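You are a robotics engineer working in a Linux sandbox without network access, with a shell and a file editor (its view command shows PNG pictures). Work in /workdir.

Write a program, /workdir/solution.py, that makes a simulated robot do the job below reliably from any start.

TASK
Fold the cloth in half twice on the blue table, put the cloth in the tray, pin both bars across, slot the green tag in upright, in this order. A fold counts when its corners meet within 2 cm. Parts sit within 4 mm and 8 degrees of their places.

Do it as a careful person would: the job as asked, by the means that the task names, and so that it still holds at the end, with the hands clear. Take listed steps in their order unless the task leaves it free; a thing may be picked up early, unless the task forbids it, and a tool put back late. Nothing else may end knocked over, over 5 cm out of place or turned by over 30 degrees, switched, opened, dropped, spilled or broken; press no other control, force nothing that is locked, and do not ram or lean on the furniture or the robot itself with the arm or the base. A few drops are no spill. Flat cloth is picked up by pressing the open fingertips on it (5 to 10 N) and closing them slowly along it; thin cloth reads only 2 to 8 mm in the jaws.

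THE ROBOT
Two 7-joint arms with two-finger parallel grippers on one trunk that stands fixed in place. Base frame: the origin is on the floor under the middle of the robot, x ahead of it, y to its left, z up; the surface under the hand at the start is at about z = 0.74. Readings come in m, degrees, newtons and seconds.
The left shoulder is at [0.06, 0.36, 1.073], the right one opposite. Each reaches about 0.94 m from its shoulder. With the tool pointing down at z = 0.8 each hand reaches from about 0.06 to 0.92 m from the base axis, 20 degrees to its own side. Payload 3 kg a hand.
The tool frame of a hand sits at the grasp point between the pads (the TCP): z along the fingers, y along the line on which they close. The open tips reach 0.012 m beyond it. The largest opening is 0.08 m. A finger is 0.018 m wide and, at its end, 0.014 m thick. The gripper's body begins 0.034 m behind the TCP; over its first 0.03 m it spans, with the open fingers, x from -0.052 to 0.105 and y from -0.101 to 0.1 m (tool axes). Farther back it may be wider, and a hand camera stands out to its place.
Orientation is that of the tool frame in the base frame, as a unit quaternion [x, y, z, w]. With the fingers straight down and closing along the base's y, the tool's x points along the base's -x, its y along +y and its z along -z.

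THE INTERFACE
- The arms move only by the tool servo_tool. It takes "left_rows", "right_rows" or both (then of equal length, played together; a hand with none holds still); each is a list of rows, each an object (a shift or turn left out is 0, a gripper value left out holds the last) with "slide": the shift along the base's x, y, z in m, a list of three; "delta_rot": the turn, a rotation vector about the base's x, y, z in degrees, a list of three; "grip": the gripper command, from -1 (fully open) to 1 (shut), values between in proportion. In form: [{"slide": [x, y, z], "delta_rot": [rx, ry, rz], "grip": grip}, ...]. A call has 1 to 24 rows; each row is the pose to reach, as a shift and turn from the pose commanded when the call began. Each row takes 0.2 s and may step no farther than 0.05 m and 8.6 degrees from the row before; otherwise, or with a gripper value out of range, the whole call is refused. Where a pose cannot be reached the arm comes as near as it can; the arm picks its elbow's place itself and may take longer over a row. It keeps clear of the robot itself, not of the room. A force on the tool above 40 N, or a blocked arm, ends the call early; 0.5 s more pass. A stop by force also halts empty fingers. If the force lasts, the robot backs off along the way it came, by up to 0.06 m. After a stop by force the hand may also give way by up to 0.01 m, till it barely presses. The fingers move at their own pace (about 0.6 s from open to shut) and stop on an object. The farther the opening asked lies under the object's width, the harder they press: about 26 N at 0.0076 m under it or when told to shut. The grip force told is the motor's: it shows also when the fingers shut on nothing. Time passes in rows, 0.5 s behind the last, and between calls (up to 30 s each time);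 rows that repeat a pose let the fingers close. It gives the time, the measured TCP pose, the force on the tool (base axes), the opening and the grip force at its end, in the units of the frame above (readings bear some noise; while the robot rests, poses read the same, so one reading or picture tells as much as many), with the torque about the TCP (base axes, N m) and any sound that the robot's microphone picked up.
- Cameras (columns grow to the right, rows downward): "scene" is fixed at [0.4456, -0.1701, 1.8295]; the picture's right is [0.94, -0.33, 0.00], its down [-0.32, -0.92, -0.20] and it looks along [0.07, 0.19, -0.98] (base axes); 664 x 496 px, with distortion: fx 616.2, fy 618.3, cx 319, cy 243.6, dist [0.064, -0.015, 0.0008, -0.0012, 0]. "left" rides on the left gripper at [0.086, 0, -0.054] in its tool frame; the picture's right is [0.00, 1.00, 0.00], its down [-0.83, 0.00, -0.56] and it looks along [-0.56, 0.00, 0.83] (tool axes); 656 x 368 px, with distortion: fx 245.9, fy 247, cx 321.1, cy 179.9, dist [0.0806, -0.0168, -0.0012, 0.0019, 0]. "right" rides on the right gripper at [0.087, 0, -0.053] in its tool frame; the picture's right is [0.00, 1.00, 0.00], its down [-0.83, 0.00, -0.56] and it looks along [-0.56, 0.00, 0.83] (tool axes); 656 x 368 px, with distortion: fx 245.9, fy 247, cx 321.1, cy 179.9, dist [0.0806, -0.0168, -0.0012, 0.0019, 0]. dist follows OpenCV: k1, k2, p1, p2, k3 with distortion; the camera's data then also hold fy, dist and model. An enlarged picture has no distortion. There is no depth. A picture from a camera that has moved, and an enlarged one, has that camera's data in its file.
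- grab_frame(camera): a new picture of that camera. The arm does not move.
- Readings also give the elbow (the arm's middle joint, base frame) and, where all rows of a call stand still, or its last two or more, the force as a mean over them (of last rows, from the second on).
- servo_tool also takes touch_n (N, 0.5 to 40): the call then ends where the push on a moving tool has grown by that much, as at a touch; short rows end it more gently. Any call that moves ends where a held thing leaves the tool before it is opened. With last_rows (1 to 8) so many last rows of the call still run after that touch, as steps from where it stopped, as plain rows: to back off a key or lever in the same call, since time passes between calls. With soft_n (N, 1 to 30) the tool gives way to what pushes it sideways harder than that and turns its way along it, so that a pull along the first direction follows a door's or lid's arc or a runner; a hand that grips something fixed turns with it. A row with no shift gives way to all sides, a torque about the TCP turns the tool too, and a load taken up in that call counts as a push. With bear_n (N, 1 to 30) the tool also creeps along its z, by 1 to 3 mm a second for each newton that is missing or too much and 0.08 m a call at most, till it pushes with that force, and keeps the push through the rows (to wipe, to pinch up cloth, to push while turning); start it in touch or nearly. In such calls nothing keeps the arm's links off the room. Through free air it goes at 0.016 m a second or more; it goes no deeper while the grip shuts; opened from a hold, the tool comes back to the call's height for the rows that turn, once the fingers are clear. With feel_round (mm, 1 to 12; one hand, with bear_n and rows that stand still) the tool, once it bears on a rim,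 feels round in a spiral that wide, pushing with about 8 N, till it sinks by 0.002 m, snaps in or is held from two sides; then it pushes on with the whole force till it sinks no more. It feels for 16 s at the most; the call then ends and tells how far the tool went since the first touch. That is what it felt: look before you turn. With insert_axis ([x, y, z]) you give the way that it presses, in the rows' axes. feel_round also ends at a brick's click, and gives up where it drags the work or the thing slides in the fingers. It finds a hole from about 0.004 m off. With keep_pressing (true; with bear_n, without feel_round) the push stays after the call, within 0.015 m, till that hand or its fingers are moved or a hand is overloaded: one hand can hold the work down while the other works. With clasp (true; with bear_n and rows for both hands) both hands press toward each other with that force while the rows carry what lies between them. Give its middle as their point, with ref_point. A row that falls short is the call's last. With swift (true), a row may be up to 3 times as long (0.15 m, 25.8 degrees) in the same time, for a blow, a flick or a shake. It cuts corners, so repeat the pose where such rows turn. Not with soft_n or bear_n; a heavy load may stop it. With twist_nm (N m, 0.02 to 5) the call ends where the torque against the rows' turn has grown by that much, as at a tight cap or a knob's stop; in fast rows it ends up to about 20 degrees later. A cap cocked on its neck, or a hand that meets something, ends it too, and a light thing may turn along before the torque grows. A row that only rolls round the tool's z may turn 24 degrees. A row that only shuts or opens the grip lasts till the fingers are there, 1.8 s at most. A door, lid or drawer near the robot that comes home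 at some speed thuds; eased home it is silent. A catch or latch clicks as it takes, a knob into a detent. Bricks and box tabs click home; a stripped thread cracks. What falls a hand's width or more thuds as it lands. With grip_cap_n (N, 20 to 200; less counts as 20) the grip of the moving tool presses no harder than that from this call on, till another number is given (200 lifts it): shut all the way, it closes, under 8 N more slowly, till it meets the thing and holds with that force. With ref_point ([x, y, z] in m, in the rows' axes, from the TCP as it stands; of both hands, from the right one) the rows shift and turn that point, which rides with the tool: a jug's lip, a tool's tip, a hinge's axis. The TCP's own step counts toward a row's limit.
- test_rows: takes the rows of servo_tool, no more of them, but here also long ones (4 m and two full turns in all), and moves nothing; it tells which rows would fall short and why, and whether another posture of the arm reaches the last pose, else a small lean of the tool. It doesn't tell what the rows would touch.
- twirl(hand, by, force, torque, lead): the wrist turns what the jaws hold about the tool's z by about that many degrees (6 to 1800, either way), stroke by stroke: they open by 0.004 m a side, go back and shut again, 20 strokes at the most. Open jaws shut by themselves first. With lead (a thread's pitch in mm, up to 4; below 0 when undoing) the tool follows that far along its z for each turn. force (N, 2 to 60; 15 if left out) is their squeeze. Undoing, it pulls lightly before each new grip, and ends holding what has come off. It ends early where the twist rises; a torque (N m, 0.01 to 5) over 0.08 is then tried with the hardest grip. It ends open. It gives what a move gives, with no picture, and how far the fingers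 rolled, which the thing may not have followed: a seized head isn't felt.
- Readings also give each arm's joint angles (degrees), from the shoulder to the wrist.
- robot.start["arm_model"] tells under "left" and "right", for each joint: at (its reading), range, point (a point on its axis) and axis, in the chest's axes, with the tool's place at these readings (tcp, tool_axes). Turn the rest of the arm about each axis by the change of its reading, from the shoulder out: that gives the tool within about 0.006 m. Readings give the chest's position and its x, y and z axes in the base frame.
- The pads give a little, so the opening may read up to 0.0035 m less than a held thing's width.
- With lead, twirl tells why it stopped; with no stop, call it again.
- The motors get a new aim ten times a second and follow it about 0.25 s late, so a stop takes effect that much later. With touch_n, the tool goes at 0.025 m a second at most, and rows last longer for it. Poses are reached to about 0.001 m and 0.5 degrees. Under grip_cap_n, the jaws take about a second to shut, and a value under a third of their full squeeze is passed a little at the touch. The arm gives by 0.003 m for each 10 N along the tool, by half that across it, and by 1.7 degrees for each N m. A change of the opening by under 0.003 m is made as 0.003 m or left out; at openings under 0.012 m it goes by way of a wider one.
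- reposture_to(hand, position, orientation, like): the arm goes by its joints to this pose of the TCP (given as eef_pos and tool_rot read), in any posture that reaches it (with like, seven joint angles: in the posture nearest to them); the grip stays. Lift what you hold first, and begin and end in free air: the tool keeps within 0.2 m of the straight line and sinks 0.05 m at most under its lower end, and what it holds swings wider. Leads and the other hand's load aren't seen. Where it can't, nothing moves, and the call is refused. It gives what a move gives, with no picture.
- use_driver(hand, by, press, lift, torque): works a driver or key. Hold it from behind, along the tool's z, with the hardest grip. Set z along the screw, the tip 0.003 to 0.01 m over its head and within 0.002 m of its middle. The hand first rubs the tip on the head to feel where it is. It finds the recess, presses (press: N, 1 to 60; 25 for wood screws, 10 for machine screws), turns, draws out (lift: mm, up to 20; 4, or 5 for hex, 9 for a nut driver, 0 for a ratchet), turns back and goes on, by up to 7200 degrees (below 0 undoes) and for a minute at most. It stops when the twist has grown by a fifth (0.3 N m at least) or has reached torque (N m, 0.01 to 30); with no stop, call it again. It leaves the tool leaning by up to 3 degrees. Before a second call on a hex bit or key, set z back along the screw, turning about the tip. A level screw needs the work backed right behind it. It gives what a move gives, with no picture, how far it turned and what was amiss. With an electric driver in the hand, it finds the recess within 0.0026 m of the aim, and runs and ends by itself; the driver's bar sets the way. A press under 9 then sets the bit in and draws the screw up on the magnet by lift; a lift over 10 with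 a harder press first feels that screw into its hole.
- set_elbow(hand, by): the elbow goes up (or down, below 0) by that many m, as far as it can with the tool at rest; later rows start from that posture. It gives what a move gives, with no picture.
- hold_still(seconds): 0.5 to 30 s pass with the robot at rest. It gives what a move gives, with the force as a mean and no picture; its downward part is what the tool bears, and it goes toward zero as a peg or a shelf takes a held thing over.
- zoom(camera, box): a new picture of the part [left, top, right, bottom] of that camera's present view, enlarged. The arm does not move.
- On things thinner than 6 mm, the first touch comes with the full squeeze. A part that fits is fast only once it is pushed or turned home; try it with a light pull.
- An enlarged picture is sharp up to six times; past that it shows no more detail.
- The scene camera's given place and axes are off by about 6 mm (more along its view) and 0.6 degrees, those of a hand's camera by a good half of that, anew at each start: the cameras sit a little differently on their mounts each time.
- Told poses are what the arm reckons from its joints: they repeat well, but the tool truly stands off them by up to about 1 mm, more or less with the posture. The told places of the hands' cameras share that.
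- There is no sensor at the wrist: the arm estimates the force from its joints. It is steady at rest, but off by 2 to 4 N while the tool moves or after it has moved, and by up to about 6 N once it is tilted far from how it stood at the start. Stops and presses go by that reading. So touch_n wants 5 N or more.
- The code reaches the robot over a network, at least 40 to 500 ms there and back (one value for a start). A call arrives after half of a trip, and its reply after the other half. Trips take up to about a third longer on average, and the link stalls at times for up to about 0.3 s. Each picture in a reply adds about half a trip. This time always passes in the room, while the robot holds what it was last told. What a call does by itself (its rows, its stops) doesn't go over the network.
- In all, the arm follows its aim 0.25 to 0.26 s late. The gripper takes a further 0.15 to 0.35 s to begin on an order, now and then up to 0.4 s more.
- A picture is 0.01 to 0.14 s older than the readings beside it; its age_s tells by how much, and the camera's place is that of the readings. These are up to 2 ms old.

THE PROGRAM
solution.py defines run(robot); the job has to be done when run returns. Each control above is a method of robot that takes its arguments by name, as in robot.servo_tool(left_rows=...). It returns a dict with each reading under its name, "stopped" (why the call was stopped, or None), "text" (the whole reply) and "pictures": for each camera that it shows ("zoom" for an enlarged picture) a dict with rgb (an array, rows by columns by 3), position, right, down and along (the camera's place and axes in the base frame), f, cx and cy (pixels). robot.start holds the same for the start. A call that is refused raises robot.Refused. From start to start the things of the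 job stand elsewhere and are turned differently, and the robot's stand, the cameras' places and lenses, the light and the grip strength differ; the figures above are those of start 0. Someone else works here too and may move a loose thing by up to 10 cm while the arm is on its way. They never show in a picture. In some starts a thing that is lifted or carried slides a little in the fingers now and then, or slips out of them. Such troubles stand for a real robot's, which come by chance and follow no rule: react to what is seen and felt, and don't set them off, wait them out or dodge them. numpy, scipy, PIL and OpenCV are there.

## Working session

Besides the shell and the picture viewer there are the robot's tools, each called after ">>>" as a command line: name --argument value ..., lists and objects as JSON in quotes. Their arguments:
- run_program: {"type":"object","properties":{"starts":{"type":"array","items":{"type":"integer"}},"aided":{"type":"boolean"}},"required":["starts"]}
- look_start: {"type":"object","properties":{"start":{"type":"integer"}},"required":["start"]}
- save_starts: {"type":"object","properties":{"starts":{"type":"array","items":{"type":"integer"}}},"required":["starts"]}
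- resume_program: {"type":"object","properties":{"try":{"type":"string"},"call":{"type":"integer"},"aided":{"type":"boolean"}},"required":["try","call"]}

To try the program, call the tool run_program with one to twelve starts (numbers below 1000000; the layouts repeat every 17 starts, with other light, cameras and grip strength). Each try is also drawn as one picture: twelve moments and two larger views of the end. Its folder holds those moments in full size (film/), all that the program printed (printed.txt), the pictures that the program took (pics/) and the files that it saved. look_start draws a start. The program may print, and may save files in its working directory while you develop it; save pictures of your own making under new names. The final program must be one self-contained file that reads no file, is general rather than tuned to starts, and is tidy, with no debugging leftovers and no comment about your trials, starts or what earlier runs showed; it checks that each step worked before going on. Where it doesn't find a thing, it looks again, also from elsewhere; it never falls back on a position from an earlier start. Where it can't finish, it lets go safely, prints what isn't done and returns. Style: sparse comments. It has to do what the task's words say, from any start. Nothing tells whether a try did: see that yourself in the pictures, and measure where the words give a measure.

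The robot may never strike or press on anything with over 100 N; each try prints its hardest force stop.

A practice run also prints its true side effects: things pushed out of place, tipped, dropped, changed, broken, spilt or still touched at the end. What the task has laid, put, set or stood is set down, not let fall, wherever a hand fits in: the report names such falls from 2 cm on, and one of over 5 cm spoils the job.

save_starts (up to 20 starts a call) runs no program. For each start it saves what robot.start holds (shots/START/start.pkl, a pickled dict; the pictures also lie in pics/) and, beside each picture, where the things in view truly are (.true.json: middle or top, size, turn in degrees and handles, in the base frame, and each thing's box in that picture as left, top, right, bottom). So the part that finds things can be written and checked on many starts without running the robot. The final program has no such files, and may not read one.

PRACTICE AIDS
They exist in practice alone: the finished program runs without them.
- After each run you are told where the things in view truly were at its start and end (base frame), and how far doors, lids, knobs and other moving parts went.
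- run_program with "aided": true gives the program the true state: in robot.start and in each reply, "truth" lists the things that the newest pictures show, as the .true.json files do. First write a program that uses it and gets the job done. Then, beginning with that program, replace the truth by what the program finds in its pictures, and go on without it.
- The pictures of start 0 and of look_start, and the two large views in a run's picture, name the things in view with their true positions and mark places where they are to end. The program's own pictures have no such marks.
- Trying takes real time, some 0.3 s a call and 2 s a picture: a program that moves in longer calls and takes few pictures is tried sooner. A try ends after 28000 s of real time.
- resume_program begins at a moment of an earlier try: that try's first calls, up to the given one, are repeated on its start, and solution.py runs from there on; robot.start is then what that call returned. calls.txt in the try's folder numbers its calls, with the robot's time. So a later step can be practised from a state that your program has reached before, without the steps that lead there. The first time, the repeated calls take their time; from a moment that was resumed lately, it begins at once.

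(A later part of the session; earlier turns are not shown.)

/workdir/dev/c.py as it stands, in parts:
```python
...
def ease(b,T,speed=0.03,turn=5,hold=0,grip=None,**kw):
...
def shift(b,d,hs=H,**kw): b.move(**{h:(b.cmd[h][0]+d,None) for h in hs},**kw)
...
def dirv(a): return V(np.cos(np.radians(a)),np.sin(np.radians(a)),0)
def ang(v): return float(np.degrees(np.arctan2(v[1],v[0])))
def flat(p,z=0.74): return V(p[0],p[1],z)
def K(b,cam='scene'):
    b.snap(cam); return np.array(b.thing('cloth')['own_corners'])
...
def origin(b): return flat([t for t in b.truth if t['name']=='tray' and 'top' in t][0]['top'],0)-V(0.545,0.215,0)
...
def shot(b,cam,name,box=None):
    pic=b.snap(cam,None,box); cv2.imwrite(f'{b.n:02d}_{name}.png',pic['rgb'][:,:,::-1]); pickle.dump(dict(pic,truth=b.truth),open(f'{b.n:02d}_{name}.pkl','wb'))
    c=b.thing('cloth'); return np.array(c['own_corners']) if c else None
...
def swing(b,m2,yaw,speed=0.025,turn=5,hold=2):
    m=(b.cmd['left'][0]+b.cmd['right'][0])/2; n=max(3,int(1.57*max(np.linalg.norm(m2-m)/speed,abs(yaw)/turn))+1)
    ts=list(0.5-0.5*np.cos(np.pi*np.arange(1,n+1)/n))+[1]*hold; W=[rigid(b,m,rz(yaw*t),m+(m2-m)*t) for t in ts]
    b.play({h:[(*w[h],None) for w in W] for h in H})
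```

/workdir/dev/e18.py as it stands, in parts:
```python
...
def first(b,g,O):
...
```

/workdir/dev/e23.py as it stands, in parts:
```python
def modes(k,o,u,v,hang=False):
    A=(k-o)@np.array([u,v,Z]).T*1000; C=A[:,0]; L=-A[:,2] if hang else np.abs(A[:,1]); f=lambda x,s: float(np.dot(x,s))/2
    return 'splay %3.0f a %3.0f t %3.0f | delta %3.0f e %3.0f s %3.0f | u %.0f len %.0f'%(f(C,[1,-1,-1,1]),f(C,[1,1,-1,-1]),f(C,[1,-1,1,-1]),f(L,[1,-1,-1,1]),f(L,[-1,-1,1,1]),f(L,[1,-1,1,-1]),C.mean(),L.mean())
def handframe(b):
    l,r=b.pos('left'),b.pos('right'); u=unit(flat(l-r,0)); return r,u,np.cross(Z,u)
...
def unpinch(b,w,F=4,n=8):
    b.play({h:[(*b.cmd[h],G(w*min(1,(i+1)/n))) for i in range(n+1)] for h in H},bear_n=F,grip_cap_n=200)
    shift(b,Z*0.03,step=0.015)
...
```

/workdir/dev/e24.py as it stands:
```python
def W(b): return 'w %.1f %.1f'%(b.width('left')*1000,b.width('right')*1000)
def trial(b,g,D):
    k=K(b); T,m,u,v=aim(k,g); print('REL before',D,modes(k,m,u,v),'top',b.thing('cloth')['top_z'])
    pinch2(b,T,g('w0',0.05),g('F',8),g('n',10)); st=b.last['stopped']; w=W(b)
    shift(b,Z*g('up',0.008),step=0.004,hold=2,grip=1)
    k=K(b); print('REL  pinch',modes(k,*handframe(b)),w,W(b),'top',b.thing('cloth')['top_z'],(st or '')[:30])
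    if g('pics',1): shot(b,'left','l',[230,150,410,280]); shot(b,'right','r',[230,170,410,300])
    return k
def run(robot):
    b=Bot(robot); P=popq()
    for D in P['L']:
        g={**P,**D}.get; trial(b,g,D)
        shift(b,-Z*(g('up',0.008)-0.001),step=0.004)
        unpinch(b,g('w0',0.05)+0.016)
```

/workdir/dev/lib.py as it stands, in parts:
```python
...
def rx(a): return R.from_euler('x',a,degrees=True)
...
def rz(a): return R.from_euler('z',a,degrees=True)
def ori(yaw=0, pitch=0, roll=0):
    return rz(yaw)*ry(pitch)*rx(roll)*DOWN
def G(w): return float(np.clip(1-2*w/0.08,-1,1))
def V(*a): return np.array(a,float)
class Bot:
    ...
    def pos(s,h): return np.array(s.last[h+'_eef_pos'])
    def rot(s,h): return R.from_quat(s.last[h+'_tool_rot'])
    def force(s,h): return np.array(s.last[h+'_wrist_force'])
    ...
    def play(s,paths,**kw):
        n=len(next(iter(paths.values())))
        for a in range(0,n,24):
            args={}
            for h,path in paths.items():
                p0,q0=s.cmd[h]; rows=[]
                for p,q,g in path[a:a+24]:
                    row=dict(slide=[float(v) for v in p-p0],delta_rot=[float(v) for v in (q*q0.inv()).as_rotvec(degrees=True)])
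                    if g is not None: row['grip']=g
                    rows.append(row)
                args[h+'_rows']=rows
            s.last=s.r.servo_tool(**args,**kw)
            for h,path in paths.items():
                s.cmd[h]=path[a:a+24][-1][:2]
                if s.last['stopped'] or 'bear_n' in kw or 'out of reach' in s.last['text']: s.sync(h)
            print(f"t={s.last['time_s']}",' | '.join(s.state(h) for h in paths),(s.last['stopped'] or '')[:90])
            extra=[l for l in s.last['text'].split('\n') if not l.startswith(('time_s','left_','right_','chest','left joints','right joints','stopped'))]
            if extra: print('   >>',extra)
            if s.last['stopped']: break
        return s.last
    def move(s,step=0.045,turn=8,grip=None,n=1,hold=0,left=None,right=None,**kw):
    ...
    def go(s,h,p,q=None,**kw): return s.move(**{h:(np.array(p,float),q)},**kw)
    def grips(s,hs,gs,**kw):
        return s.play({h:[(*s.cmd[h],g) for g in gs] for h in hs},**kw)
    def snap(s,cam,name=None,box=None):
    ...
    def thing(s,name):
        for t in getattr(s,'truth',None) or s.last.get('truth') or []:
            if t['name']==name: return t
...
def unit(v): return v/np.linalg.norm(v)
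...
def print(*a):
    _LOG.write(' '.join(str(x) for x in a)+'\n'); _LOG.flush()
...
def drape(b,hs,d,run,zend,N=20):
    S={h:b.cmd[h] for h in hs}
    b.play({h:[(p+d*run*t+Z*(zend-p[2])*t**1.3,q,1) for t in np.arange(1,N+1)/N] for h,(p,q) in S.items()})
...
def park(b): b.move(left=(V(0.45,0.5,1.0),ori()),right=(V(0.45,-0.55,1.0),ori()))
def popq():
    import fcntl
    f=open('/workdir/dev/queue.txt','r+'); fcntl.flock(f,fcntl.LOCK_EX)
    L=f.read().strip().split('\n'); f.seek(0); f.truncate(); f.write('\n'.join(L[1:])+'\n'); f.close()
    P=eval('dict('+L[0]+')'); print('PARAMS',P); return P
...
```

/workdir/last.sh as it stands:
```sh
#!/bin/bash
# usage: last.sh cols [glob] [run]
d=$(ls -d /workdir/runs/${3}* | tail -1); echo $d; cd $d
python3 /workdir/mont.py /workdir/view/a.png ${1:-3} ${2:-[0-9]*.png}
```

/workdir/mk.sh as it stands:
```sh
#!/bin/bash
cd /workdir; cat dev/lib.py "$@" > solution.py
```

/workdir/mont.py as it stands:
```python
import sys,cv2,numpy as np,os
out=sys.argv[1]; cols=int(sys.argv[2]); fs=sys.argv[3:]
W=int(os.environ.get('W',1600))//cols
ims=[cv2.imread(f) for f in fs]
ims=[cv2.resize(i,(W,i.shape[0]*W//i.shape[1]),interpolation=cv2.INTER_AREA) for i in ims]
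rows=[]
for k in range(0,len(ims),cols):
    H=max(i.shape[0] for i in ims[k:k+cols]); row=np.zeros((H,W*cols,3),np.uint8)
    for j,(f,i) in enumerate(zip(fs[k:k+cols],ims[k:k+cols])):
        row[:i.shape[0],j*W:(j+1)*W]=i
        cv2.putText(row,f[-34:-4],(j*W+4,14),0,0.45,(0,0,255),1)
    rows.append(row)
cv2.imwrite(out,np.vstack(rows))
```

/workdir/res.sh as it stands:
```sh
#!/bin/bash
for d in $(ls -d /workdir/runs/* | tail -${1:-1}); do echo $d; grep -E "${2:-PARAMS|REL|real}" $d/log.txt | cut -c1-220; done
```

```bash
cd /workdir; ./res.sh 1 "PARAMS|REL|>>"; ./last.sh 4
```

```text
/workdir/runs/043_start17
PARAMS {'r': 0.01, 'pr': -6, 'pl': -6, 'F': 6, 'L': [{'l': 0.112}, {'l': 0.116}, {'l': 0.12}, {'l': 0.124}, {'l': 0.116, 'w0': 0.06}, {'l': 0.116, 'w0': 0.04}]}
REL before {'l': 0.112} splay  -0 a  -4 t  -2 | delta   0 e   0 s   9 | u -2 len 179 top 0.755
REL  pinch splay   3 a  -8 t  -2 | delta  10 e   3 s   9 | u -15 len 159 w 1.7 3.8 w 1.7 3.8 top 0.771 
REL before {'l': 0.116} splay   0 a  -9 t  -1 | delta  -0 e   4 s   9 | u -4 len 177 top 0.756
REL  pinch splay   6 a  -8 t  -1 | delta   9 e   3 s  10 | u -14 len 159 w 2.0 4.1 w 2.0 4.1 top 0.771 
REL before {'l': 0.12} splay   0 a -10 t  -1 | delta   0 e   4 s  10 | u -5 len 178 top 0.756
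REL  pinch splay   6 a  -9 t  -0 | delta   8 e   3 s  10 | u -13 len 160 w 0.0 10.4 w 0.0 10.4 top 0.772 
   >> ['stops so far: 1, the hardest at 40 N']
   >> ['stops so far: 1, the hardest at 40 N']
REL before {'l': 0.124} splay  -0 a -14 t   1 | delta   0 e   7 s  13 | u -7 len 163 top 0.788
   >> ['stops so far: 1, the hardest at 40 N']
   >> ['stops so far: 1, the hardest at 40 N']
   >> ['stops so far: 1, the hardest at 40 N']
   >> ['stops so far: 1, the hardest at 40 N']
   >> ['stops so far: 2, the hardest at 40 N']
   >> ['stops so far: 2, the hardest at 40 N']
REL  pinch splay  -7 a -22 t  -6 | delta  -0 e  14 s   7 | u -21 len 154 w 44.7 44.9 w 0.0 3.5 top 0.773 stopped in row 4 (left hand): 
   >> ['stops so far: 2, the hardest at 40 N']
   >> ['stops so far: 3, the hardest at 40 N']
   >> ['stops so far: 3, the hardest at 40 N']
REL before {'l': 0.116, 'w0': 0.06} splay   0 a -22 t  -5 | delta   0 e  13 s   8 | u -11 len 162 top 0.771
   >> ['stops so far: 3, the hardest at 40 N']
   >> ['stops so far: 3, the hardest at 40 N']
   >> ['stops so far: 3, the hardest at 40 N']
   >> ['stops so far: 3, the hardest at 40 N']
   >> ['stops so far: 3, the hardest at 40 N']
   >> ['stops so far: 3, the hardest at 40 N']
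REL  pinch splay  -1 a -22 t  -7 | delta   1 e  14 s   5 | u -17 len 140 w 1.7 5.2 w 1.7 4.1 top 0.791 
   >> ['stops so far: 3, the hardest at 40 N']
   >> ['stops so far: 3, the hardest at 40 N']
   >> ['stops so far: 3, the hardest at 40 N']
REL before {'l': 0.116, 'w0': 0.04} splay  -0 a -21 t  -7 | delta   0 e  12 s   5 | u -10 len 174 top 0.762
   >> ['stops so far: 3, the hardest at 40 N']
   >> ['stops so far: 3, the hardest at 40 N']
   >> ['stops so far: 3, the hardest at 40 N']
   >> ['stops so far: 3, the hardest at 40 N']
   >> ['stops so far: 3, the hardest at 40 N']
   >> ['stops so far: 3, the hardest at 40 N']
REL  pinch splay -11 a -22 t  -9 | delta  -1 e  15 s   1 | u -33 len 153 w 0.0 4.6 w 0.0 4.6 top 0.774 
   >> ['stops so far: 3, the hardest at 40 N']
   >> ['stops so far: 3, the hardest at 40 N']
   >> ['stops so far: 3, the hardest at 40 N']
/workdir/runs/043_start17
```

View /workdir/view/a.png

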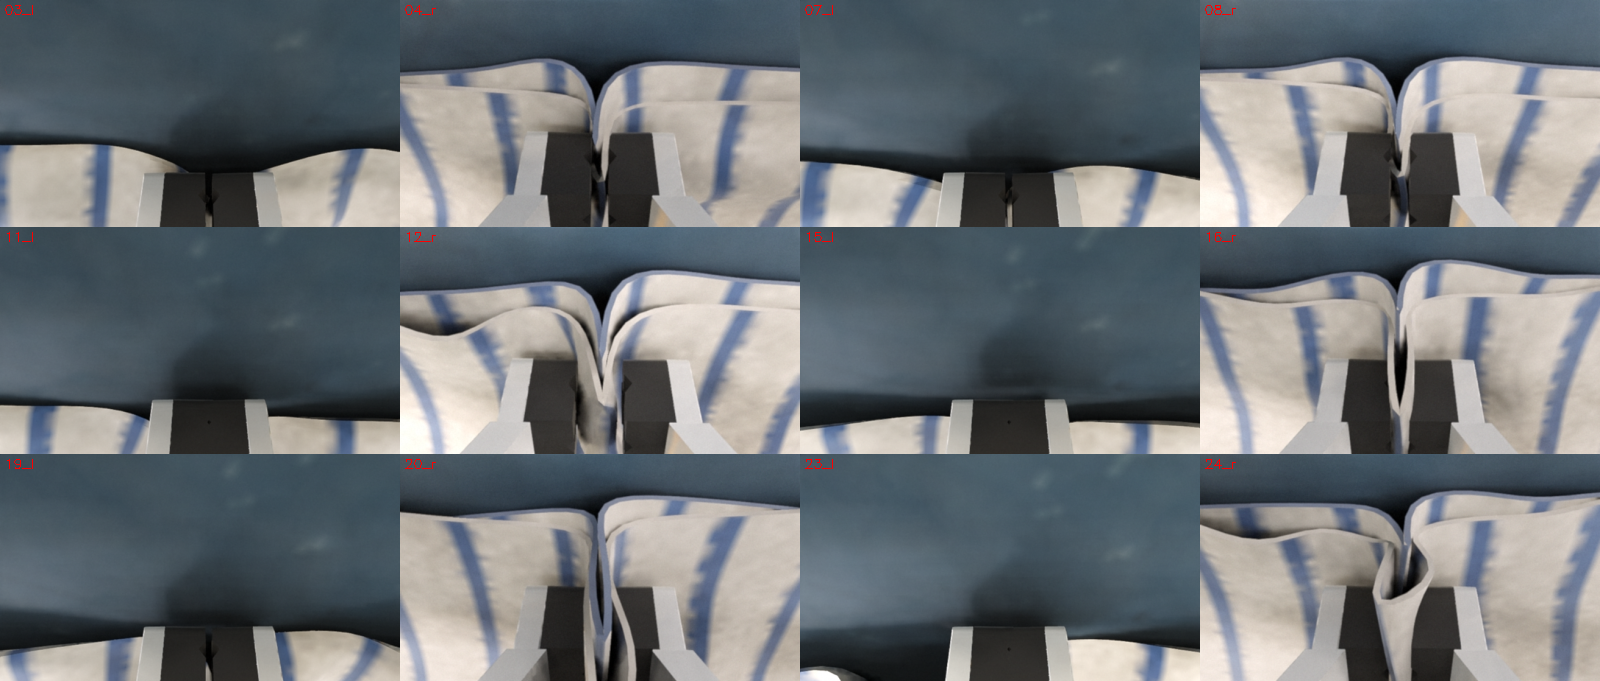

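```bash
cd /workdir; python3 - <<'EOF'
s=open('dev/lib.py').read()
s=s.replace("'left joints','right joints','stopped'))]","'left joints','right joints','stopped','stops so far'))]")
open('dev/lib.py','w').write(s)
EOF
cat > dev/e25.py <<'EOF'
def gap(k): return max(np.linalg.norm(k[i]-k[j]) for i in range(4) for j in range(i))*1000
def say(b,name,hang=False,cam='scene',pic=None):
    k=(shot(b,cam,name,pic) if cam!='scene' else None)
    if k is None: k=K(b)
    print('REL %6s'%name,modes(k,*handframe(b),hang),W(b),'top',b.thing('cloth')['top_z'],'ctr',b.thing('cloth')['centre'],'GAP %.0f'%gap(k)); return k
def mid(b): return (b.cmd['left'][0]+b.cmd['right'][0])/2
def lay(b,g,z):
    drape(b,H,-EX,g('run',0.19),z,22); shift(b,-EX*g('drag',0.02),step=0.006)
def let(b,g): b.grips(H,[G(g('wo',0.03))]*2,grip_cap_n=200); shift(b,Z*0.06,step=0.02)
def chain(b,g,O):
    trial(b,g,{})
    shift(b,Z*0.17,step=0.012,hold=2); say(b,'hang',True,'right')
    swing(b,O+V(0.65,-0.12,0.935),90-ang(handframe(b)[1]))
    lay(b,g,0.762); let(b,g); say(b,'table',cam='right')
    if not g('tray',1): return
    shift(b,-Z*(0.06+g('deeper',0.003)),step=0.02); b.grips(H,[G(0.02),G(0.01),1,1,1],grip_cap_n=40)
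    b.play({h:[(p+EX*0.15*t+Z*0.19*(1-(1-t)**1.3),q,1) for t in np.arange(1,17)/16] for h,(p,q) in b.cmd.items()})
    swing(b,O+V(0.66,0.215,0.96),0); say(b,'hang2',True,'right')
    shift(b,-Z*0.025,step=0.012); lay(b,g,0.775); let(b,g); say(b,'tray',cam='right'); shot(b,'left','tray')
def run(robot):
    b=Bot(robot); P=popq(); g=P.get; O=V(0,0,0)
    if g('full'):
        park(b); b.snap('scene'); O=origin(b)
        k=first(b,g,O); m=flat(k.mean(0),0.88); u=dirv(30)
        b.move(left=(m+u*0.2+EY*0.05,ori(-150,-12)),right=(m+u*0.02,ori(30)))
        shot(b,'right','over')
    chain(b,g,O)
EOF
./mk.sh dev/c.py dev/e18.py dev/e23.py dev/e24.py dev/e25.py; for i in 1 2; do echo "r=0.01,pr=-6,pl=-6,F=6,l=0.104"; done > dev/queue.txt
```

```text
(no output)
```

>>> resume_program --try "036_start17" --call 19 --aided true

```text
start 17: the program ran to its end; ended at 104 s after 30 calls; force stops 0; side effects: none; picture: runs/044_start17/film.png
truly, at the start (base frame, m): cloth middle [0.53, -0.129, 0.741], its own corners [[0.395, 0.058, 0.741], [0.396, -0.302, 0.742], [0.656, -0.311, 0.741], [0.655, 0.049, 0.741]], 100% lying open; blue table top [0.649, 0.315, 0.74], turned -90.0 degrees; tray top [0.545, 0.215, 0.744], turned -90.0 degrees; keeper bar middle [0.703, -0.179, 0.748], turned -86.0 degrees; keeper bar middle [0.805, -0.166, 0.748], turned -99.0 degrees; green tag middle [0.705, 0.03, 0.78], turned -90.0 degrees; tray middle [0.539, 0.215, 0.767], turned -90.0 degrees; leaflet middle [0.843, 0.325, 0.873], turned -90.0 degrees; red tag middle [0.765, 0.03, 0.78], turned -90.0 degrees; swatch pad middle [0.6, 0.415, 0.752], turned -180.0 degrees; label roll middle [0.898, -0.28, 0.76], turned 90.0 degrees; label roll middle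 [0.89, -0.205, 0.76], turned 90.0 degrees
truly, at the end (base frame, m): cloth middle [0.531, 0.241, 0.757], its own corners [[0.609, 0.169, 0.745], [0.612, 0.176, 0.745], [0.621, 0.278, 0.745], [0.58, 0.216, 0.756]], 29% lying open; blue table top [0.649, 0.315, 0.74], turned -90.0 degrees; tray top [0.545, 0.215, 0.744], turned -90.0 degrees; keeper bar middle [0.703, -0.179, 0.748], turned -86.0 degrees; keeper bar middle [0.805, -0.166, 0.748], turned -99.0 degrees; green tag middle [0.705, 0.03, 0.78], turned -90.0 degrees; tray middle [0.539, 0.215, 0.767], turned -90.0 degrees; binding roll middle [0.46, 0.415, 0.756], turned 90.0 degrees; swatch pad middle [0.6, 0.415, 0.752], turned -180.0 degrees; brown mailer right inner wall middle [0.52, 0.514, 0.741], turned to 0.0 degrees (shut 90.0, open 0.0); brown mailer right wall top middle [0.52, 0.545, 0.741], turned to 0.0 degrees (shut 90.0, open 0.0); brown mailer right front ear middle [0.428, 0.582, 0.741], turned to -0.0 degrees (shut 90.0, open 0.0); brown mailer right outer wall middle [0.52, 0.578, 0.741], turned to 0.0 degrees (shut 90.0, open 0.0); red tag middle [0.765, 0.03, 0.78], turned -90.0 degrees; brown mailer right back ear middle [0.612, 0.582, 0.741], turned to 0.0 degrees (shut 90.0, open 0.0); leaflet middle [0.843, 0.325, 0.873], turned -90.0 degrees
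truly, parts that move: brown mailer right inner wall turns from 90 (shut) to 0 (open) degrees: 0 at the start, 0 to 0 on the way, 0 at the end; brown mailer right wall top turns from 90 (shut) to 0 (open) degrees: 0 at the start, 0 to 0 on the way, 0 at the end; brown mailer right back ear turns from 90 (shut) to 0 (open) degrees: 0 at the start, 0 to 0 on the way, 0 at the end; brown mailer right lid wing turns from 90 (shut) to 0 (open) degrees: 0 at the start, 0 to 0 on the way, 0 at the end; brown mailer right outer wall turns from 90 (shut) to 0 (open) degrees: 0 at the start, 0 to 0 on the way, 0 at the end; brown mailer right front ear turns from 90 (shut) to 0 (open) degrees: -0 at the start, -0 to -0 on the way, -0 at the end
```

```bash
cd /workdir; ./res.sh 1 "PARAMS|REL|>>"; ./last.sh 3
```

```text
/workdir/runs/044_start17
PARAMS {'r': 0.01, 'pr': -6, 'pl': -6, 'F': 6, 'l': 0.104}
REL before {} splay  -0 a  -4 t  -2 | delta   0 e   0 s   9 | u -2 len 179 top 0.755
REL  pinch splay -12 a  -9 t  -1 | delta  -2 e   4 s   7 | u -5 len 165 w 6.4 2.9 w 2.0 2.9 top 0.769 
REL   hang splay -26 a -100 t  16 | delta   2 e  16 s   2 | u 39 len 184 w 2.0 2.9 top 0.936 ctr [0.542, -0.12, 0.828] GAP 142
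REL  table splay -39 a -115 t  34 | delta -48 e -15 s  41 | u 56 len 161 w 30.2 29.9 top 0.77 ctr [0.522, -0.084, 0.75] GAP 158
REL  hang2 splay -35 a -73 t  30 | delta  -2 e  19 s   7 | u 49 len 184 w 2.6 2.6 top 0.963 ctr [0.663, 0.246, 0.866] GAP 126
REL   tray splay -35 a -74 t  28 | delta -21 e -11 s  19 | u 44 len 156 w 29.6 29.6 top 0.785 ctr [0.531, 0.241, 0.757] GAP 110
/workdir/runs/044_start17
```

View /workdir/view/a.png

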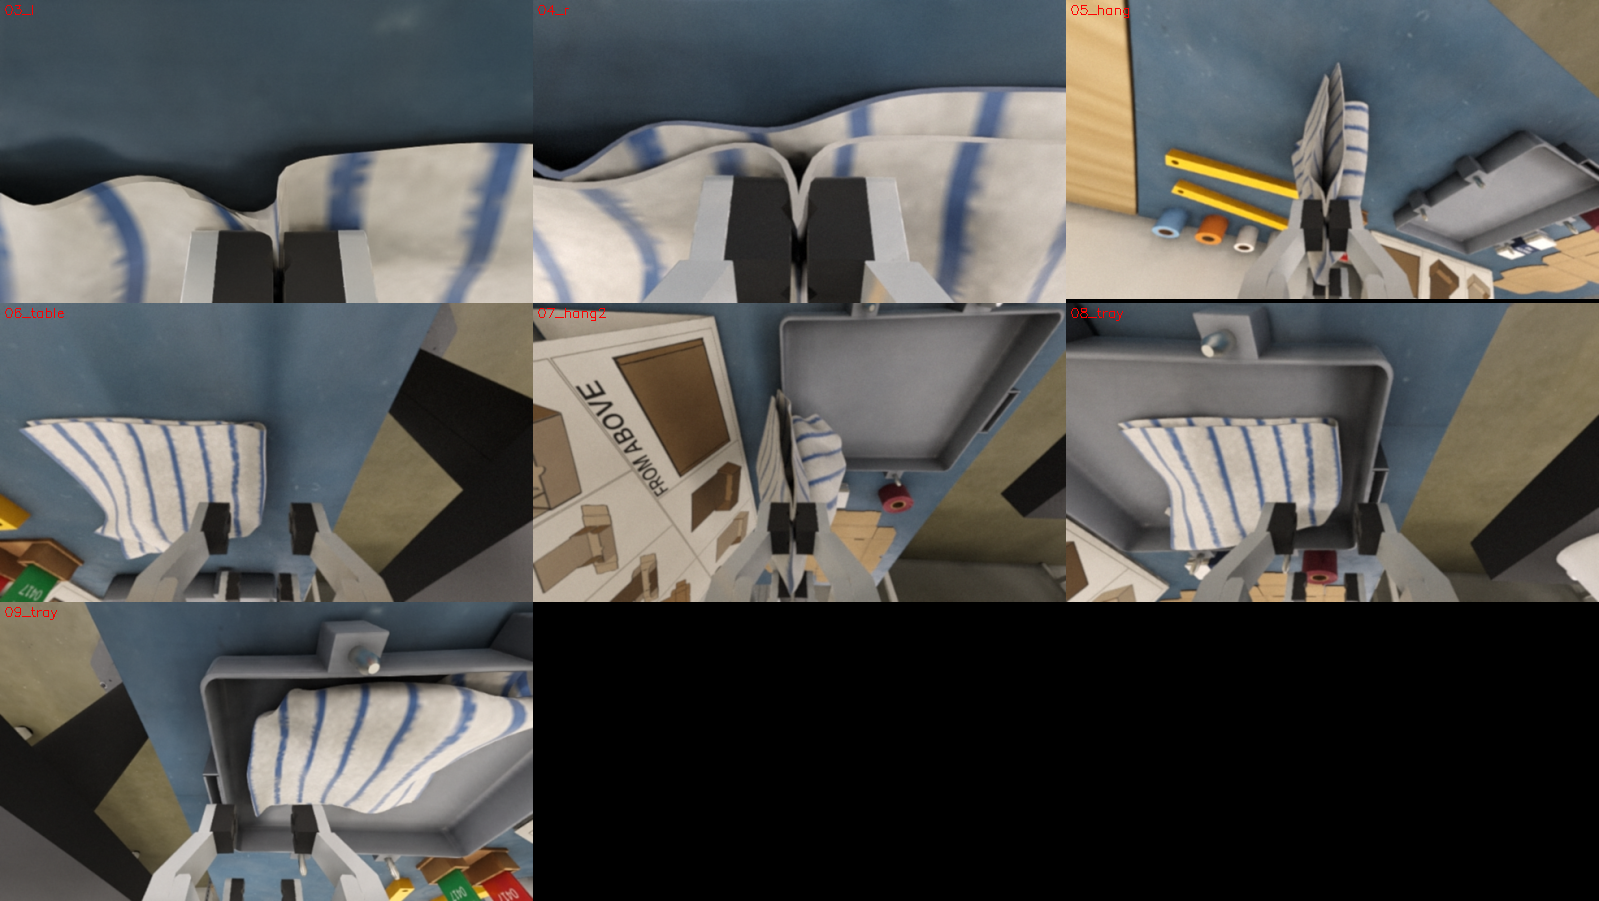

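```bash
cd /workdir; cat > dev/e26.py <<'EOF'
def lev(b):
    out=''
    for h in H:
        M=b.rot(h).as_matrix(); u=unit(flat(b.pos('left')-b.pos('right'),0)); v=np.cross(Z,u); y=M[:,1]*np.sign(M[:,1]@v)
        out+=' %s roll %.2f tq %.2f Fz %.1f Fv %.1f z %.1f |'%(h[0],np.degrees(np.arcsin(y[2])),np.array(b.last[h+'_torque'])@u,b.force(h)[2],b.force(h)@v,(b.pos(h)[2]-0.75)*1000)
    return out
def pinch2(b,T,w0,F,n=10):
    b.move(**{h:(flat(p,0.785),q) for h,(p,q) in T.items()},grip=G(w0))
    b.move(**{h:(flat(p,0.760 if h=='right' else 0.763),q) for h,(p,q) in T.items()},step=0.013,hold=2); print('REL    hover',lev(b))
    for h in T: b.go(h,b.cmd[h][0]-V(0,0,0.014),step=0.002,touch_n=5)
    b.play({h:[(*b.cmd[h],G(w0))]*5 for h in T},bear_n=F); print('REL    press',lev(b))
    b.play({h:[(*b.cmd[h],G(w0))]*2+[(*b.cmd[h],G(w0*max(0,1-(i+1)/n))) for i in range(n+2)] for h in T},bear_n=F,grip_cap_n=40); print('REL    shut ',lev(b))
def run(robot):
    b=Bot(robot); P=popq()
    for D in P['L']:
        g={**P,**D}.get; trial(b,g,D)
        shift(b,-Z*(g('up',0.008)-0.001),step=0.004)
        unpinch(b,g('w0',0.05)+0.016)
EOF
./mk.sh dev/c.py dev/e23.py dev/e24.py dev/e26.py; echo "r=0.01,pr=-6,pl=-6,F=9,l=0.104,up=0.003,L=[dict(),dict(rr=1,rl=-1),dict(rr=-1,rl=1),dict(F=15)]" > dev/queue.txt
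```

```text
(no output)
```

>>> resume_program --try "036_start17" --call 19 --aided true

```text
start 17: the program ran to its end; ended at 136 s after 56 calls; force stops 0; side effects: none; picture: runs/045_start17/film.png
truly, at the start (base frame, m): cloth middle [0.53, -0.129, 0.741], its own corners [[0.395, 0.058, 0.741], [0.396, -0.302, 0.742], [0.656, -0.311, 0.741], [0.655, 0.049, 0.741]], 100% lying open; blue table top [0.649, 0.315, 0.74], turned -90.0 degrees; tray top [0.545, 0.215, 0.744], turned -90.0 degrees; keeper bar middle [0.703, -0.179, 0.748], turned -86.0 degrees; keeper bar middle [0.805, -0.166, 0.748], turned -99.0 degrees; green tag middle [0.705, 0.03, 0.78], turned -90.0 degrees; tray middle [0.539, 0.215, 0.767], turned -90.0 degrees; leaflet middle [0.843, 0.325, 0.873], turned -90.0 degrees; red tag middle [0.765, 0.03, 0.78], turned -90.0 degrees; swatch pad middle [0.6, 0.415, 0.752], turned -180.0 degrees; label roll middle [0.898, -0.28, 0.76], turned 90.0 degrees; label roll middle [0.89, -0.205, 0.76], turned 90.0 degrees
truly, at the end (base frame, m): cloth middle [0.523, -0.129, 0.742], its own corners [[0.376, -0.005, 0.741], [0.552, -0.306, 0.743], [0.564, -0.311, 0.741], [0.393, 0.004, 0.741]], 52% lying open; blue table top [0.649, 0.315, 0.74], turned -90.0 degrees; tray top [0.545, 0.215, 0.744], turned -90.0 degrees; keeper bar middle [0.703, -0.179, 0.748], turned -86.0 degrees; keeper bar middle [0.805, -0.166, 0.748], turned -99.0 degrees; green tag middle [0.705, 0.03, 0.78], turned -90.0 degrees; red tag middle [0.765, 0.03, 0.78], turned -90.0 degrees; tray middle [0.539, 0.215, 0.767], turned -90.0 degrees; label roll middle [0.89, -0.055, 0.76], turned 90.0 degrees; label roll middle [0.898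, -0.13, 0.76], turned 90.0 degrees; label roll middle [0.89, -0.205, 0.76], turned 90.0 degrees; label roll middle [0.898, -0.28, 0.76], turned 90.0 degrees
```

```bash
cd /workdir; ./res.sh 1 "PARAMS|REL|>>"; ./last.sh 4
```

```text
/workdir/runs/045_start17
PARAMS {'r': 0.01, 'pr': -6, 'pl': -6, 'F': 9, 'l': 0.104, 'up': 0.003, 'L': [{}, {'rr': 1, 'rl': -1}, {'rr': -1, 'rl': 1}, {'F': 15}]}
REL before {} splay  -0 a  -4 t  -2 | delta   0 e   0 s   9 | u -2 len 179 top 0.755
REL    hover  l roll 0.08 tq 0.09 Fz 1.5 Fv -0.5 z 12.7 | r roll -0.28 tq -0.21 Fz 0.6 Fv 0.5 z 10.4 |
REL    press  l roll -0.06 tq 0.06 Fz 10.1 Fv 1.4 z 5.6 | r roll -0.06 tq -0.00 Fz 8.0 Fv 0.2 z 5.7 |
REL    shut   l roll -0.27 tq 0.05 Fz 9.0 Fv -1.3 z 5.6 | r roll -0.12 tq -0.07 Fz 7.3 Fv -0.9 z 5.6 |
REL  pinch splay   5 a  -6 t  -3 | delta   7 e   3 s   7 | u -15 len 158 w 6.7 4.6 w 6.4 4.3 top 0.765 
REL before {'rr': 1, 'rl': -1} splay  -0 a  -7 t  -2 | delta   0 e   2 s   8 | u -3 len 179 top 0.756
REL    hover  l roll 0.99 tq 0.00 Fz 0.0 Fv -0.7 z 10.9 | r roll 1.12 tq -0.39 Fz 0.5 Fv 0.5 z 9.2 |
REL    press  l roll 0.38 tq -0.30 Fz 7.7 Fv 0.6 z 5.8 | r roll 0.62 tq -0.41 Fz 7.8 Fv 0.2 z 5.8 |
REL    shut   l roll 0.51 tq 0.07 Fz 1.4 Fv -0.2 z 5.9 | r roll 0.65 tq -0.08 Fz 1.4 Fv 0.1 z 6.2 |
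REL  pinch splay   4 a  -7 t  -2 | delta   1 e   1 s   9 | u -8 len 163 w 8.4 7.8 w 3.8 2.9 top 0.766 stopped in row 10 (left hand):
REL before {'rr': -1, 'rl': 1} splay   0 a  -6 t  -2 | delta   0 e   1 s   9 | u -3 len 179 top 0.756
REL    hover  l roll -0.95 tq -0.05 Fz 1.1 Fv 0.2 z 11.9 | r roll -0.67 tq -0.06 Fz 0.7 Fv 0.4 z 8.3 |
REL    press  l roll -0.59 tq 0.37 Fz 8.2 Fv 0.9 z 5.9 | r roll -0.51 tq 0.22 Fz 7.7 Fv -1.2 z 5.8 |
REL    shut   l roll -1.05 tq 0.12 Fz 2.6 Fv -0.8 z 6.3 | r roll -0.44 tq 0.01 Fz 2.5 Fv -0.4 z 6.3 |
REL  pinch splay  13 a -10 t  -0 | delta   7 e   5 s  12 | u -15 len 156 w 10.7 5.5 w 4.6 3.2 top 0.769 stopped in row 11 (right hand)
REL before {'F': 15} splay   0 a  -9 t  -1 | delta   0 e   2 s   8 | u -5 len 178 top 0.756
REL    hover  l roll -0.33 tq -0.08 Fz 0.0 Fv 0.3 z 11.8 | r roll -0.18 tq 0.03 Fz 0.0 Fv -0.5 z 9.2 |
REL    press  l roll -0.16 tq 0.17 Fz 15.4 Fv 3.7 z 5.3 | r roll -0.09 tq -0.03 Fz 15.4 Fv -1.1 z 5.5 |
REL    shut   l roll -0.75 tq 0.12 Fz 15.7 Fv 0.9 z 5.4 | r roll -0.22 tq 0.03 Fz 14.8 Fv 0.3 z 5.7 |
REL  pinch splay  -5 a -14 t  -6 | delta  -3 e   6 s   4 | u -20 len 154 w 7.8 6.1 w 7.5 5.5 top 0.765 
/workdir/runs/045_start17
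```

View /workdir/view/a.png

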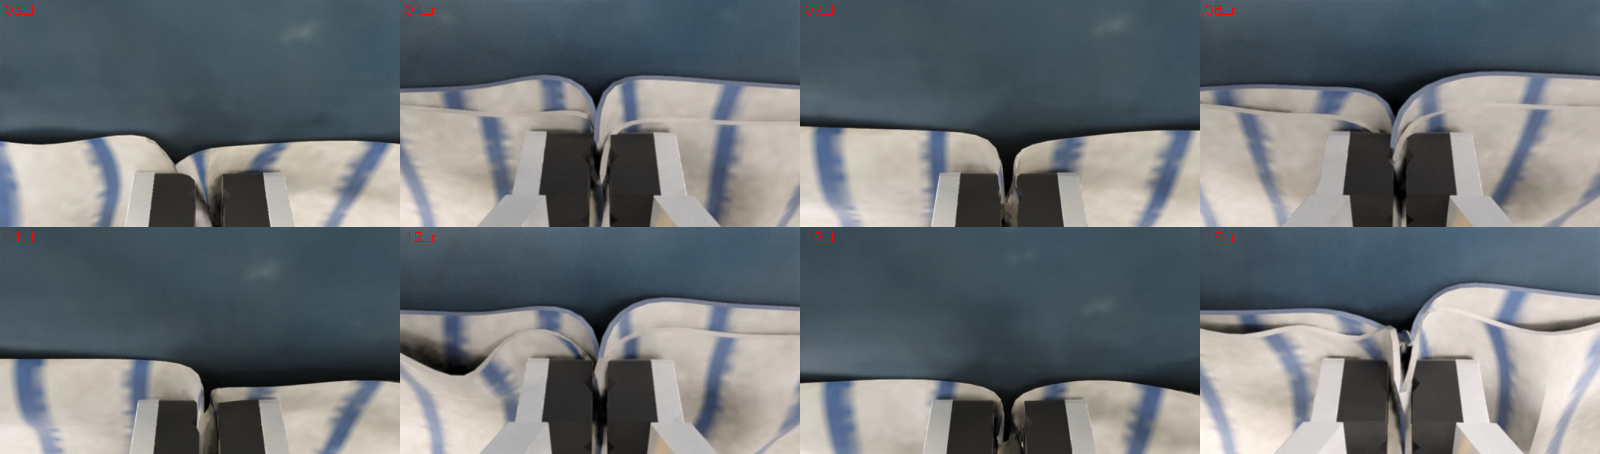

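```bash
cd /workdir; grep -h "stopped in row 1[0-9]" runs/045_start17/log.txt | sed 's/.*stopped/stopped/' | head -4; grep -A1 "press" runs/045_start17/log.txt | grep "^t=" | cut -c1-12;  grep -B1 "press" runs/045_start17/log.txt | grep "^t=" | cut -c1-12
cat > dev/e27.py <<'EOF'
GP={}
def pinch2(b,T,w0,F,n=10):
    g=GP['g']; w1=g('w1',0.03); n=int(round((w0-w1)/g('dw',0.005)))
    b.move(**{h:(flat(p,0.785),q) for h,(p,q) in T.items()},grip=G(w0))
    b.move(**{h:(flat(p,0.760 if h=='right' else 0.763),q) for h,(p,q) in T.items()},step=0.013)
    for h in T: b.go(h,b.cmd[h][0]-V(0,0,0.014),step=0.002,touch_n=5)
    b.play({h:[(*b.cmd[h],G(w0))]*4+[(*b.cmd[h],G(w0+(w1-w0)*(i+1)/n)) for i in range(n)] for h in T},bear_n=F,grip_cap_n=200); print('REL    half ',lev(b),(b.last['stopped'] or '')[:60])
    if g('pics',1): shot(b,'left','lh',[230,150,410,280]); shot(b,'right','rh',[230,170,410,300])
    shift(b,Z*g('ease',0.004),step=0.002); n=int(round(w1/0.0075))
    b.grips(H,[G(w1*(1-(i+1)/n)) for i in range(n)]+[1],grip_cap_n=g('cap',40))
def run(robot):
    b=Bot(robot); P=popq()
    for D in P['L']:
        g=GP['g']={**P,**D}.get; trial(b,g,D)
        shift(b,-Z*(g('up',0.008)+0.001),step=0.004)
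        unpinch(b,0.08,n=10)
EOF
./mk.sh dev/c.py dev/e23.py dev/e24.py dev/e26.py dev/e27.py; echo "r=0.012,pr=-6,pl=-6,F=10,l=0.100,up=0.002,w0=0.07,L=[dict(),dict(),dict(w0=0.06,w1=0.02),dict(w0=0.06,w1=0.02)]" > dev/queue.txt
```

```text
stopped in row 10 (left hand): the held thing left the tool; the commanded pose is now the
stopped in row 10 (left hand):
stopped in row 11 (right hand): the held thing left the tool; the commanded pose is now th
stopped in row 11 (right hand)
t=55.9 r p=[
t=73.7 r p=[
t=94.3 r p=[
t=129.2 r p=
t=46.6 r p=[
t=69.2 r p=[
t=89.1 r p=[
t=120.8 r p=
```

>>> resume_program --try "036_start17" --call 19 --aided true

```text
start 17: the program ran to its end; ended at 159 s after 68 calls; force stops 0; side effects: none; picture: runs/046_start17/film.png
truly, at the start (base frame, m): cloth middle [0.53, -0.129, 0.741], its own corners [[0.395, 0.058, 0.741], [0.396, -0.302, 0.742], [0.656, -0.311, 0.741], [0.655, 0.049, 0.741]], 100% lying open; blue table top [0.649, 0.315, 0.74], turned -90.0 degrees; tray top [0.545, 0.215, 0.744], turned -90.0 degrees; keeper bar middle [0.703, -0.179, 0.748], turned -86.0 degrees; keeper bar middle [0.805, -0.166, 0.748], turned -99.0 degrees; green tag middle [0.705, 0.03, 0.78], turned -90.0 degrees; tray middle [0.539, 0.215, 0.767], turned -90.0 degrees; leaflet middle [0.843, 0.325, 0.873], turned -90.0 degrees; red tag middle [0.765, 0.03, 0.78], turned -90.0 degrees; swatch pad middle [0.6, 0.415, 0.752], turned -180.0 degrees; label roll middle [0.898, -0.28, 0.76], turned 90.0 degrees; label roll middle [0.89, -0.205, 0.76], turned 90.0 degrees
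truly, at the end (base frame, m): cloth middle [0.533, -0.137, 0.743], its own corners [[0.387, -0.003, 0.742], [0.567, -0.312, 0.742], [0.592, -0.315, 0.741], [0.399, -0.014, 0.741]], 53% lying open; blue table top [0.649, 0.315, 0.74], turned -90.0 degrees; tray top [0.545, 0.215, 0.744], turned -90.0 degrees; keeper bar middle [0.703, -0.179, 0.748], turned -86.0 degrees; keeper bar middle [0.805, -0.166, 0.748], turned -99.0 degrees; green tag middle [0.705, 0.03, 0.78], turned -90.0 degrees; red tag middle [0.765, 0.03, 0.78], turned -90.0 degrees; label roll middle [0.89, -0.055, 0.76], turned 90.0 degrees; tray middle [0.539, 0.215, 0.767], turned -90.0 degrees; label roll middle [0.898, -0.13, 0.76], turned 90.0 degrees; label roll middle [0.89, -0.205, 0.76], turned 90.0 degrees; label roll middle [0.898, -0.28, 0.76], turned 90.0 degrees
```

```bash
cd /workdir; ./res.sh 1 "PARAMS|REL|>>"; ./last.sh 4
```

```text
/workdir/runs/046_start17
PARAMS {'r': 0.012, 'pr': -6, 'pl': -6, 'F': 10, 'l': 0.1, 'up': 0.002, 'w0': 0.07, 'L': [{}, {}, {'w0': 0.06, 'w1': 0.02}, {'w0': 0.06, 'w1': 0.02}]}
REL before {} splay  -0 a  -4 t  -2 | delta   0 e   0 s   9 | u -2 len 179 top 0.755
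REL    half   l roll -0.11 tq 0.18 Fz 7.1 Fv -1.1 z 6.0 | r roll -0.32 tq 0.11 Fz 8.0 Fv 0.7 z 5.6 | 
REL  pinch splay -10 a -13 t   1 | delta  -9 e   8 s  13 | u -14 len 155 w 8.4 3.5 w 8.4 3.5 top 0.773 
REL before {} splay   0 a  -8 t   5 | delta  -0 e   3 s  16 | u -4 len 178 top 0.757
REL    half   l roll -0.13 tq -0.07 Fz 9.8 Fv 2.3 z 5.9 | r roll -0.15 tq 0.02 Fz 9.4 Fv -1.1 z 5.6 | 
REL  pinch splay  -8 a -16 t   5 | delta  -9 e   8 s  14 | u -15 len 154 w 7.0 6.7 w 3.5 3.8 top 0.773 stopped in row 3 (left hand): 
REL before {'w0': 0.06, 'w1': 0.02} splay   0 a -14 t   9 | delta   0 e   3 s  19 | u -7 len 176 top 0.756
REL    half   l roll -0.09 tq -0.16 Fz 9.4 Fv -0.8 z 5.4 | r roll 0.20 tq -0.07 Fz 8.1 Fv 0.7 z 6.0 | 
REL  pinch splay   6 a -11 t  10 | delta   2 e   1 s  19 | u -13 len 159 w 3.2 10.7 w 3.2 10.7 top 0.764 
REL before {'w0': 0.06, 'w1': 0.02} splay   0 a -12 t   9 | delta   0 e   1 s  18 | u -6 len 179 top 0.756
REL    half   l roll 0.06 tq -0.11 Fz 9.4 Fv -1.1 z 5.3 | r roll 0.15 tq -0.10 Fz 9.8 Fv 0.1 z 5.4 | 
REL  pinch splay   6 a -11 t   9 | delta   3 e   1 s  17 | u -16 len 159 w 6.1 11.6 w 3.5 10.7 top 0.764 stopped in row 2 (left hand): 
/workdir/runs/046_start17
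```

View /workdir/view/a.png

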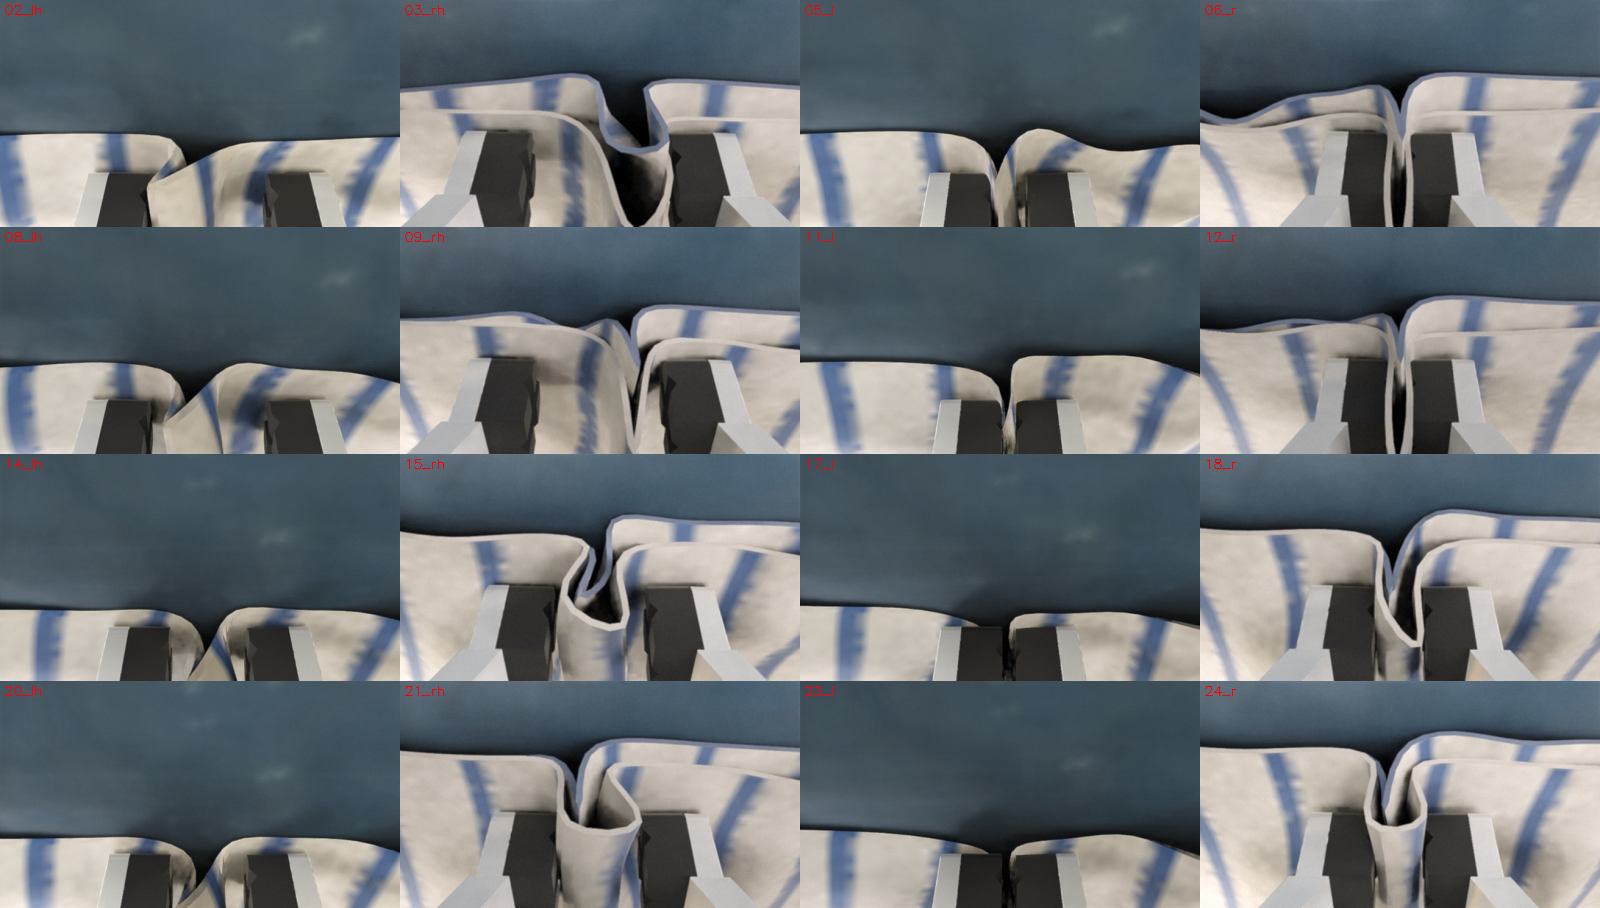

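```bash
cd /workdir; cat > dev/e28.py <<'EOF'
def flare(b,k):
    o,u,v=handframe(b); return (k[0]+k[3]-k[1]-k[2])@v*500
def laypath(b,g,base):
    m=(base['left'][0]+base['right'][0])/2; N=22; out=[]; d=dirv(180+g('obl',0)); z0=m[2]; ze=g('ze',0.762)
    for t in np.arange(0,N+1)/N:
        x=np.interp(t,g('tx',[0,1]),g('xs',[0,0.19])); z=z0+(ze-z0)*(t**1.3 if 'zs' not in g.__self__ else np.interp(t,g('tx'),g('zs')))
        r=rx(g('tilt',0)*min(1,2.5*(1-t))*1.0)*rz(g('yaw',0)*(1-t))
        c=flat(m+d*x,z)+Z*abs(np.sin(np.radians(g('tilt',0))))*0.05*(1-t)
        out.append({h:(c+r.apply(base[h][0]-m),r*base[h][1]) for h in H})
    return out
def run(robot):
    b=Bot(robot); P=popq(); g=P.get; O=V(0,0,0)
    trial(b,g,{})
    shift(b,Z*0.17,step=0.012,hold=2); k=say(b,'hang',True,'right'); print('REL flare %.0f'%flare(b,k))
    swing(b,O+V(0.63,-0.12,0.935),90-ang(handframe(b)[1])); base=dict(b.cmd)
    for D in P['lays']:
        W_=laypath(b,{**P,**D}.get,base); ease(b,W_[0],hold=3); print('REL',D)
        b.play({h:[(*w[h],1) for w in W_[1:]] for h in H}); say(b,'end')
        if D is P['lays'][-1]: break
        b.play({h:[(*w[h],1) for w in W_[-2::-2]] for h in H})
    let(b,g); say(b,'table',cam='right')
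EOF
./mk.sh dev/c.py dev/e18.py dev/e23.py dev/e24.py dev/e25.py dev/e28.py; echo "r=0.008,pr=-5,pl=-6,F=9,l=0.104,lays=[dict(),dict(tilt=14),dict(tilt=-14),dict(tx=[0,0.2,0.45,1],xs=[0,0.005,0.04,0.17],zs=[0,0.15,0.4,1]),dict(obl=20),dict(obl=-20),dict(tx=[0,0.2,0.5,1],xs=[0,0.03,0.11,0.21],zs=[0,0.2,0.3,1]),dict()]" > dev/queue.txt
```

```text
(no output)
```

>>> resume_program --try "036_start17" --call 19 --aided true

```text
start 17: the program crashed; ended at 81 s after 21 calls; force stops 0; side effects: ticking is still touched; picture: runs/047_start17/film.png
truly, at the start (base frame, m): cloth middle [0.53, -0.129, 0.741], its own corners [[0.395, 0.058, 0.741], [0.396, -0.302, 0.742], [0.656, -0.311, 0.741], [0.655, 0.049, 0.741]], 100% lying open; blue table top [0.649, 0.315, 0.74], turned -90.0 degrees; tray top [0.545, 0.215, 0.744], turned -90.0 degrees; keeper bar middle [0.703, -0.179, 0.748], turned -86.0 degrees; keeper bar middle [0.805, -0.166, 0.748], turned -99.0 degrees; green tag middle [0.705, 0.03, 0.78], turned -90.0 degrees; tray middle [0.539, 0.215, 0.767], turned -90.0 degrees; leaflet middle [0.843, 0.325, 0.873], turned -90.0 degrees; red tag middle [0.765, 0.03, 0.78], turned -90.0 degrees; swatch pad middle [0.6, 0.415, 0.752], turned -180.0 degrees; label roll middle [0.898, -0.28, 0.76], turned 90.0 degrees; label roll middle [0.89, -0.205, 0.76], turned 90.0 degrees
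truly, at the end (base frame, m): cloth middle [0.625, -0.101, 0.853], its own corners [[0.601, -0.154, 0.761], [0.637, -0.15, 0.767], [0.634, -0.141, 0.756], [0.612, -0.136, 0.76]], 9% lying open; blue table top [0.649, 0.315, 0.74], turned -90.0 degrees; tray top [0.545, 0.215, 0.744], turned -90.0 degrees; keeper bar middle [0.703, -0.179, 0.748], turned -86.0 degrees; keeper bar middle [0.805, -0.166, 0.748], turned -99.0 degrees; green tag middle [0.705, 0.03, 0.78], turned -90.0 degrees; red tag middle [0.765, 0.03, 0.78], turned -90.0 degrees; label roll middle [0.89, -0.205, 0.76], turned 90.0 degrees; label roll middle [0.89, -0.055, 0.76], turned 90.0 degrees; label roll middle [0.898, -0.13, 0.76], turned 90.0 degrees; label roll middle [0.898, -0.28, 0.76], turned 90.0 degrees; tray middle [0.539, 0.215, 0.767], turned -90.0 degrees
Traceback (most recent call last):
  File "solution.py", line 318, in run
    b.play({h:[(*w[h],1) for w in W_[-2::-2]] for h in H})
    ~~~~~~^^^^^^^^^^^^^^^^^^^^^^^^^^^^^^^^^^^^^^^^^^^^^^^^
  File "solution.py", line 33, in play
    s.last=s.r.servo_tool(**args,**kw)
           ~~~~~~~~~~~~~~^^^^^^^^^^^^^
Refused: row 1 steps farther than a row can; nothing moved
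```

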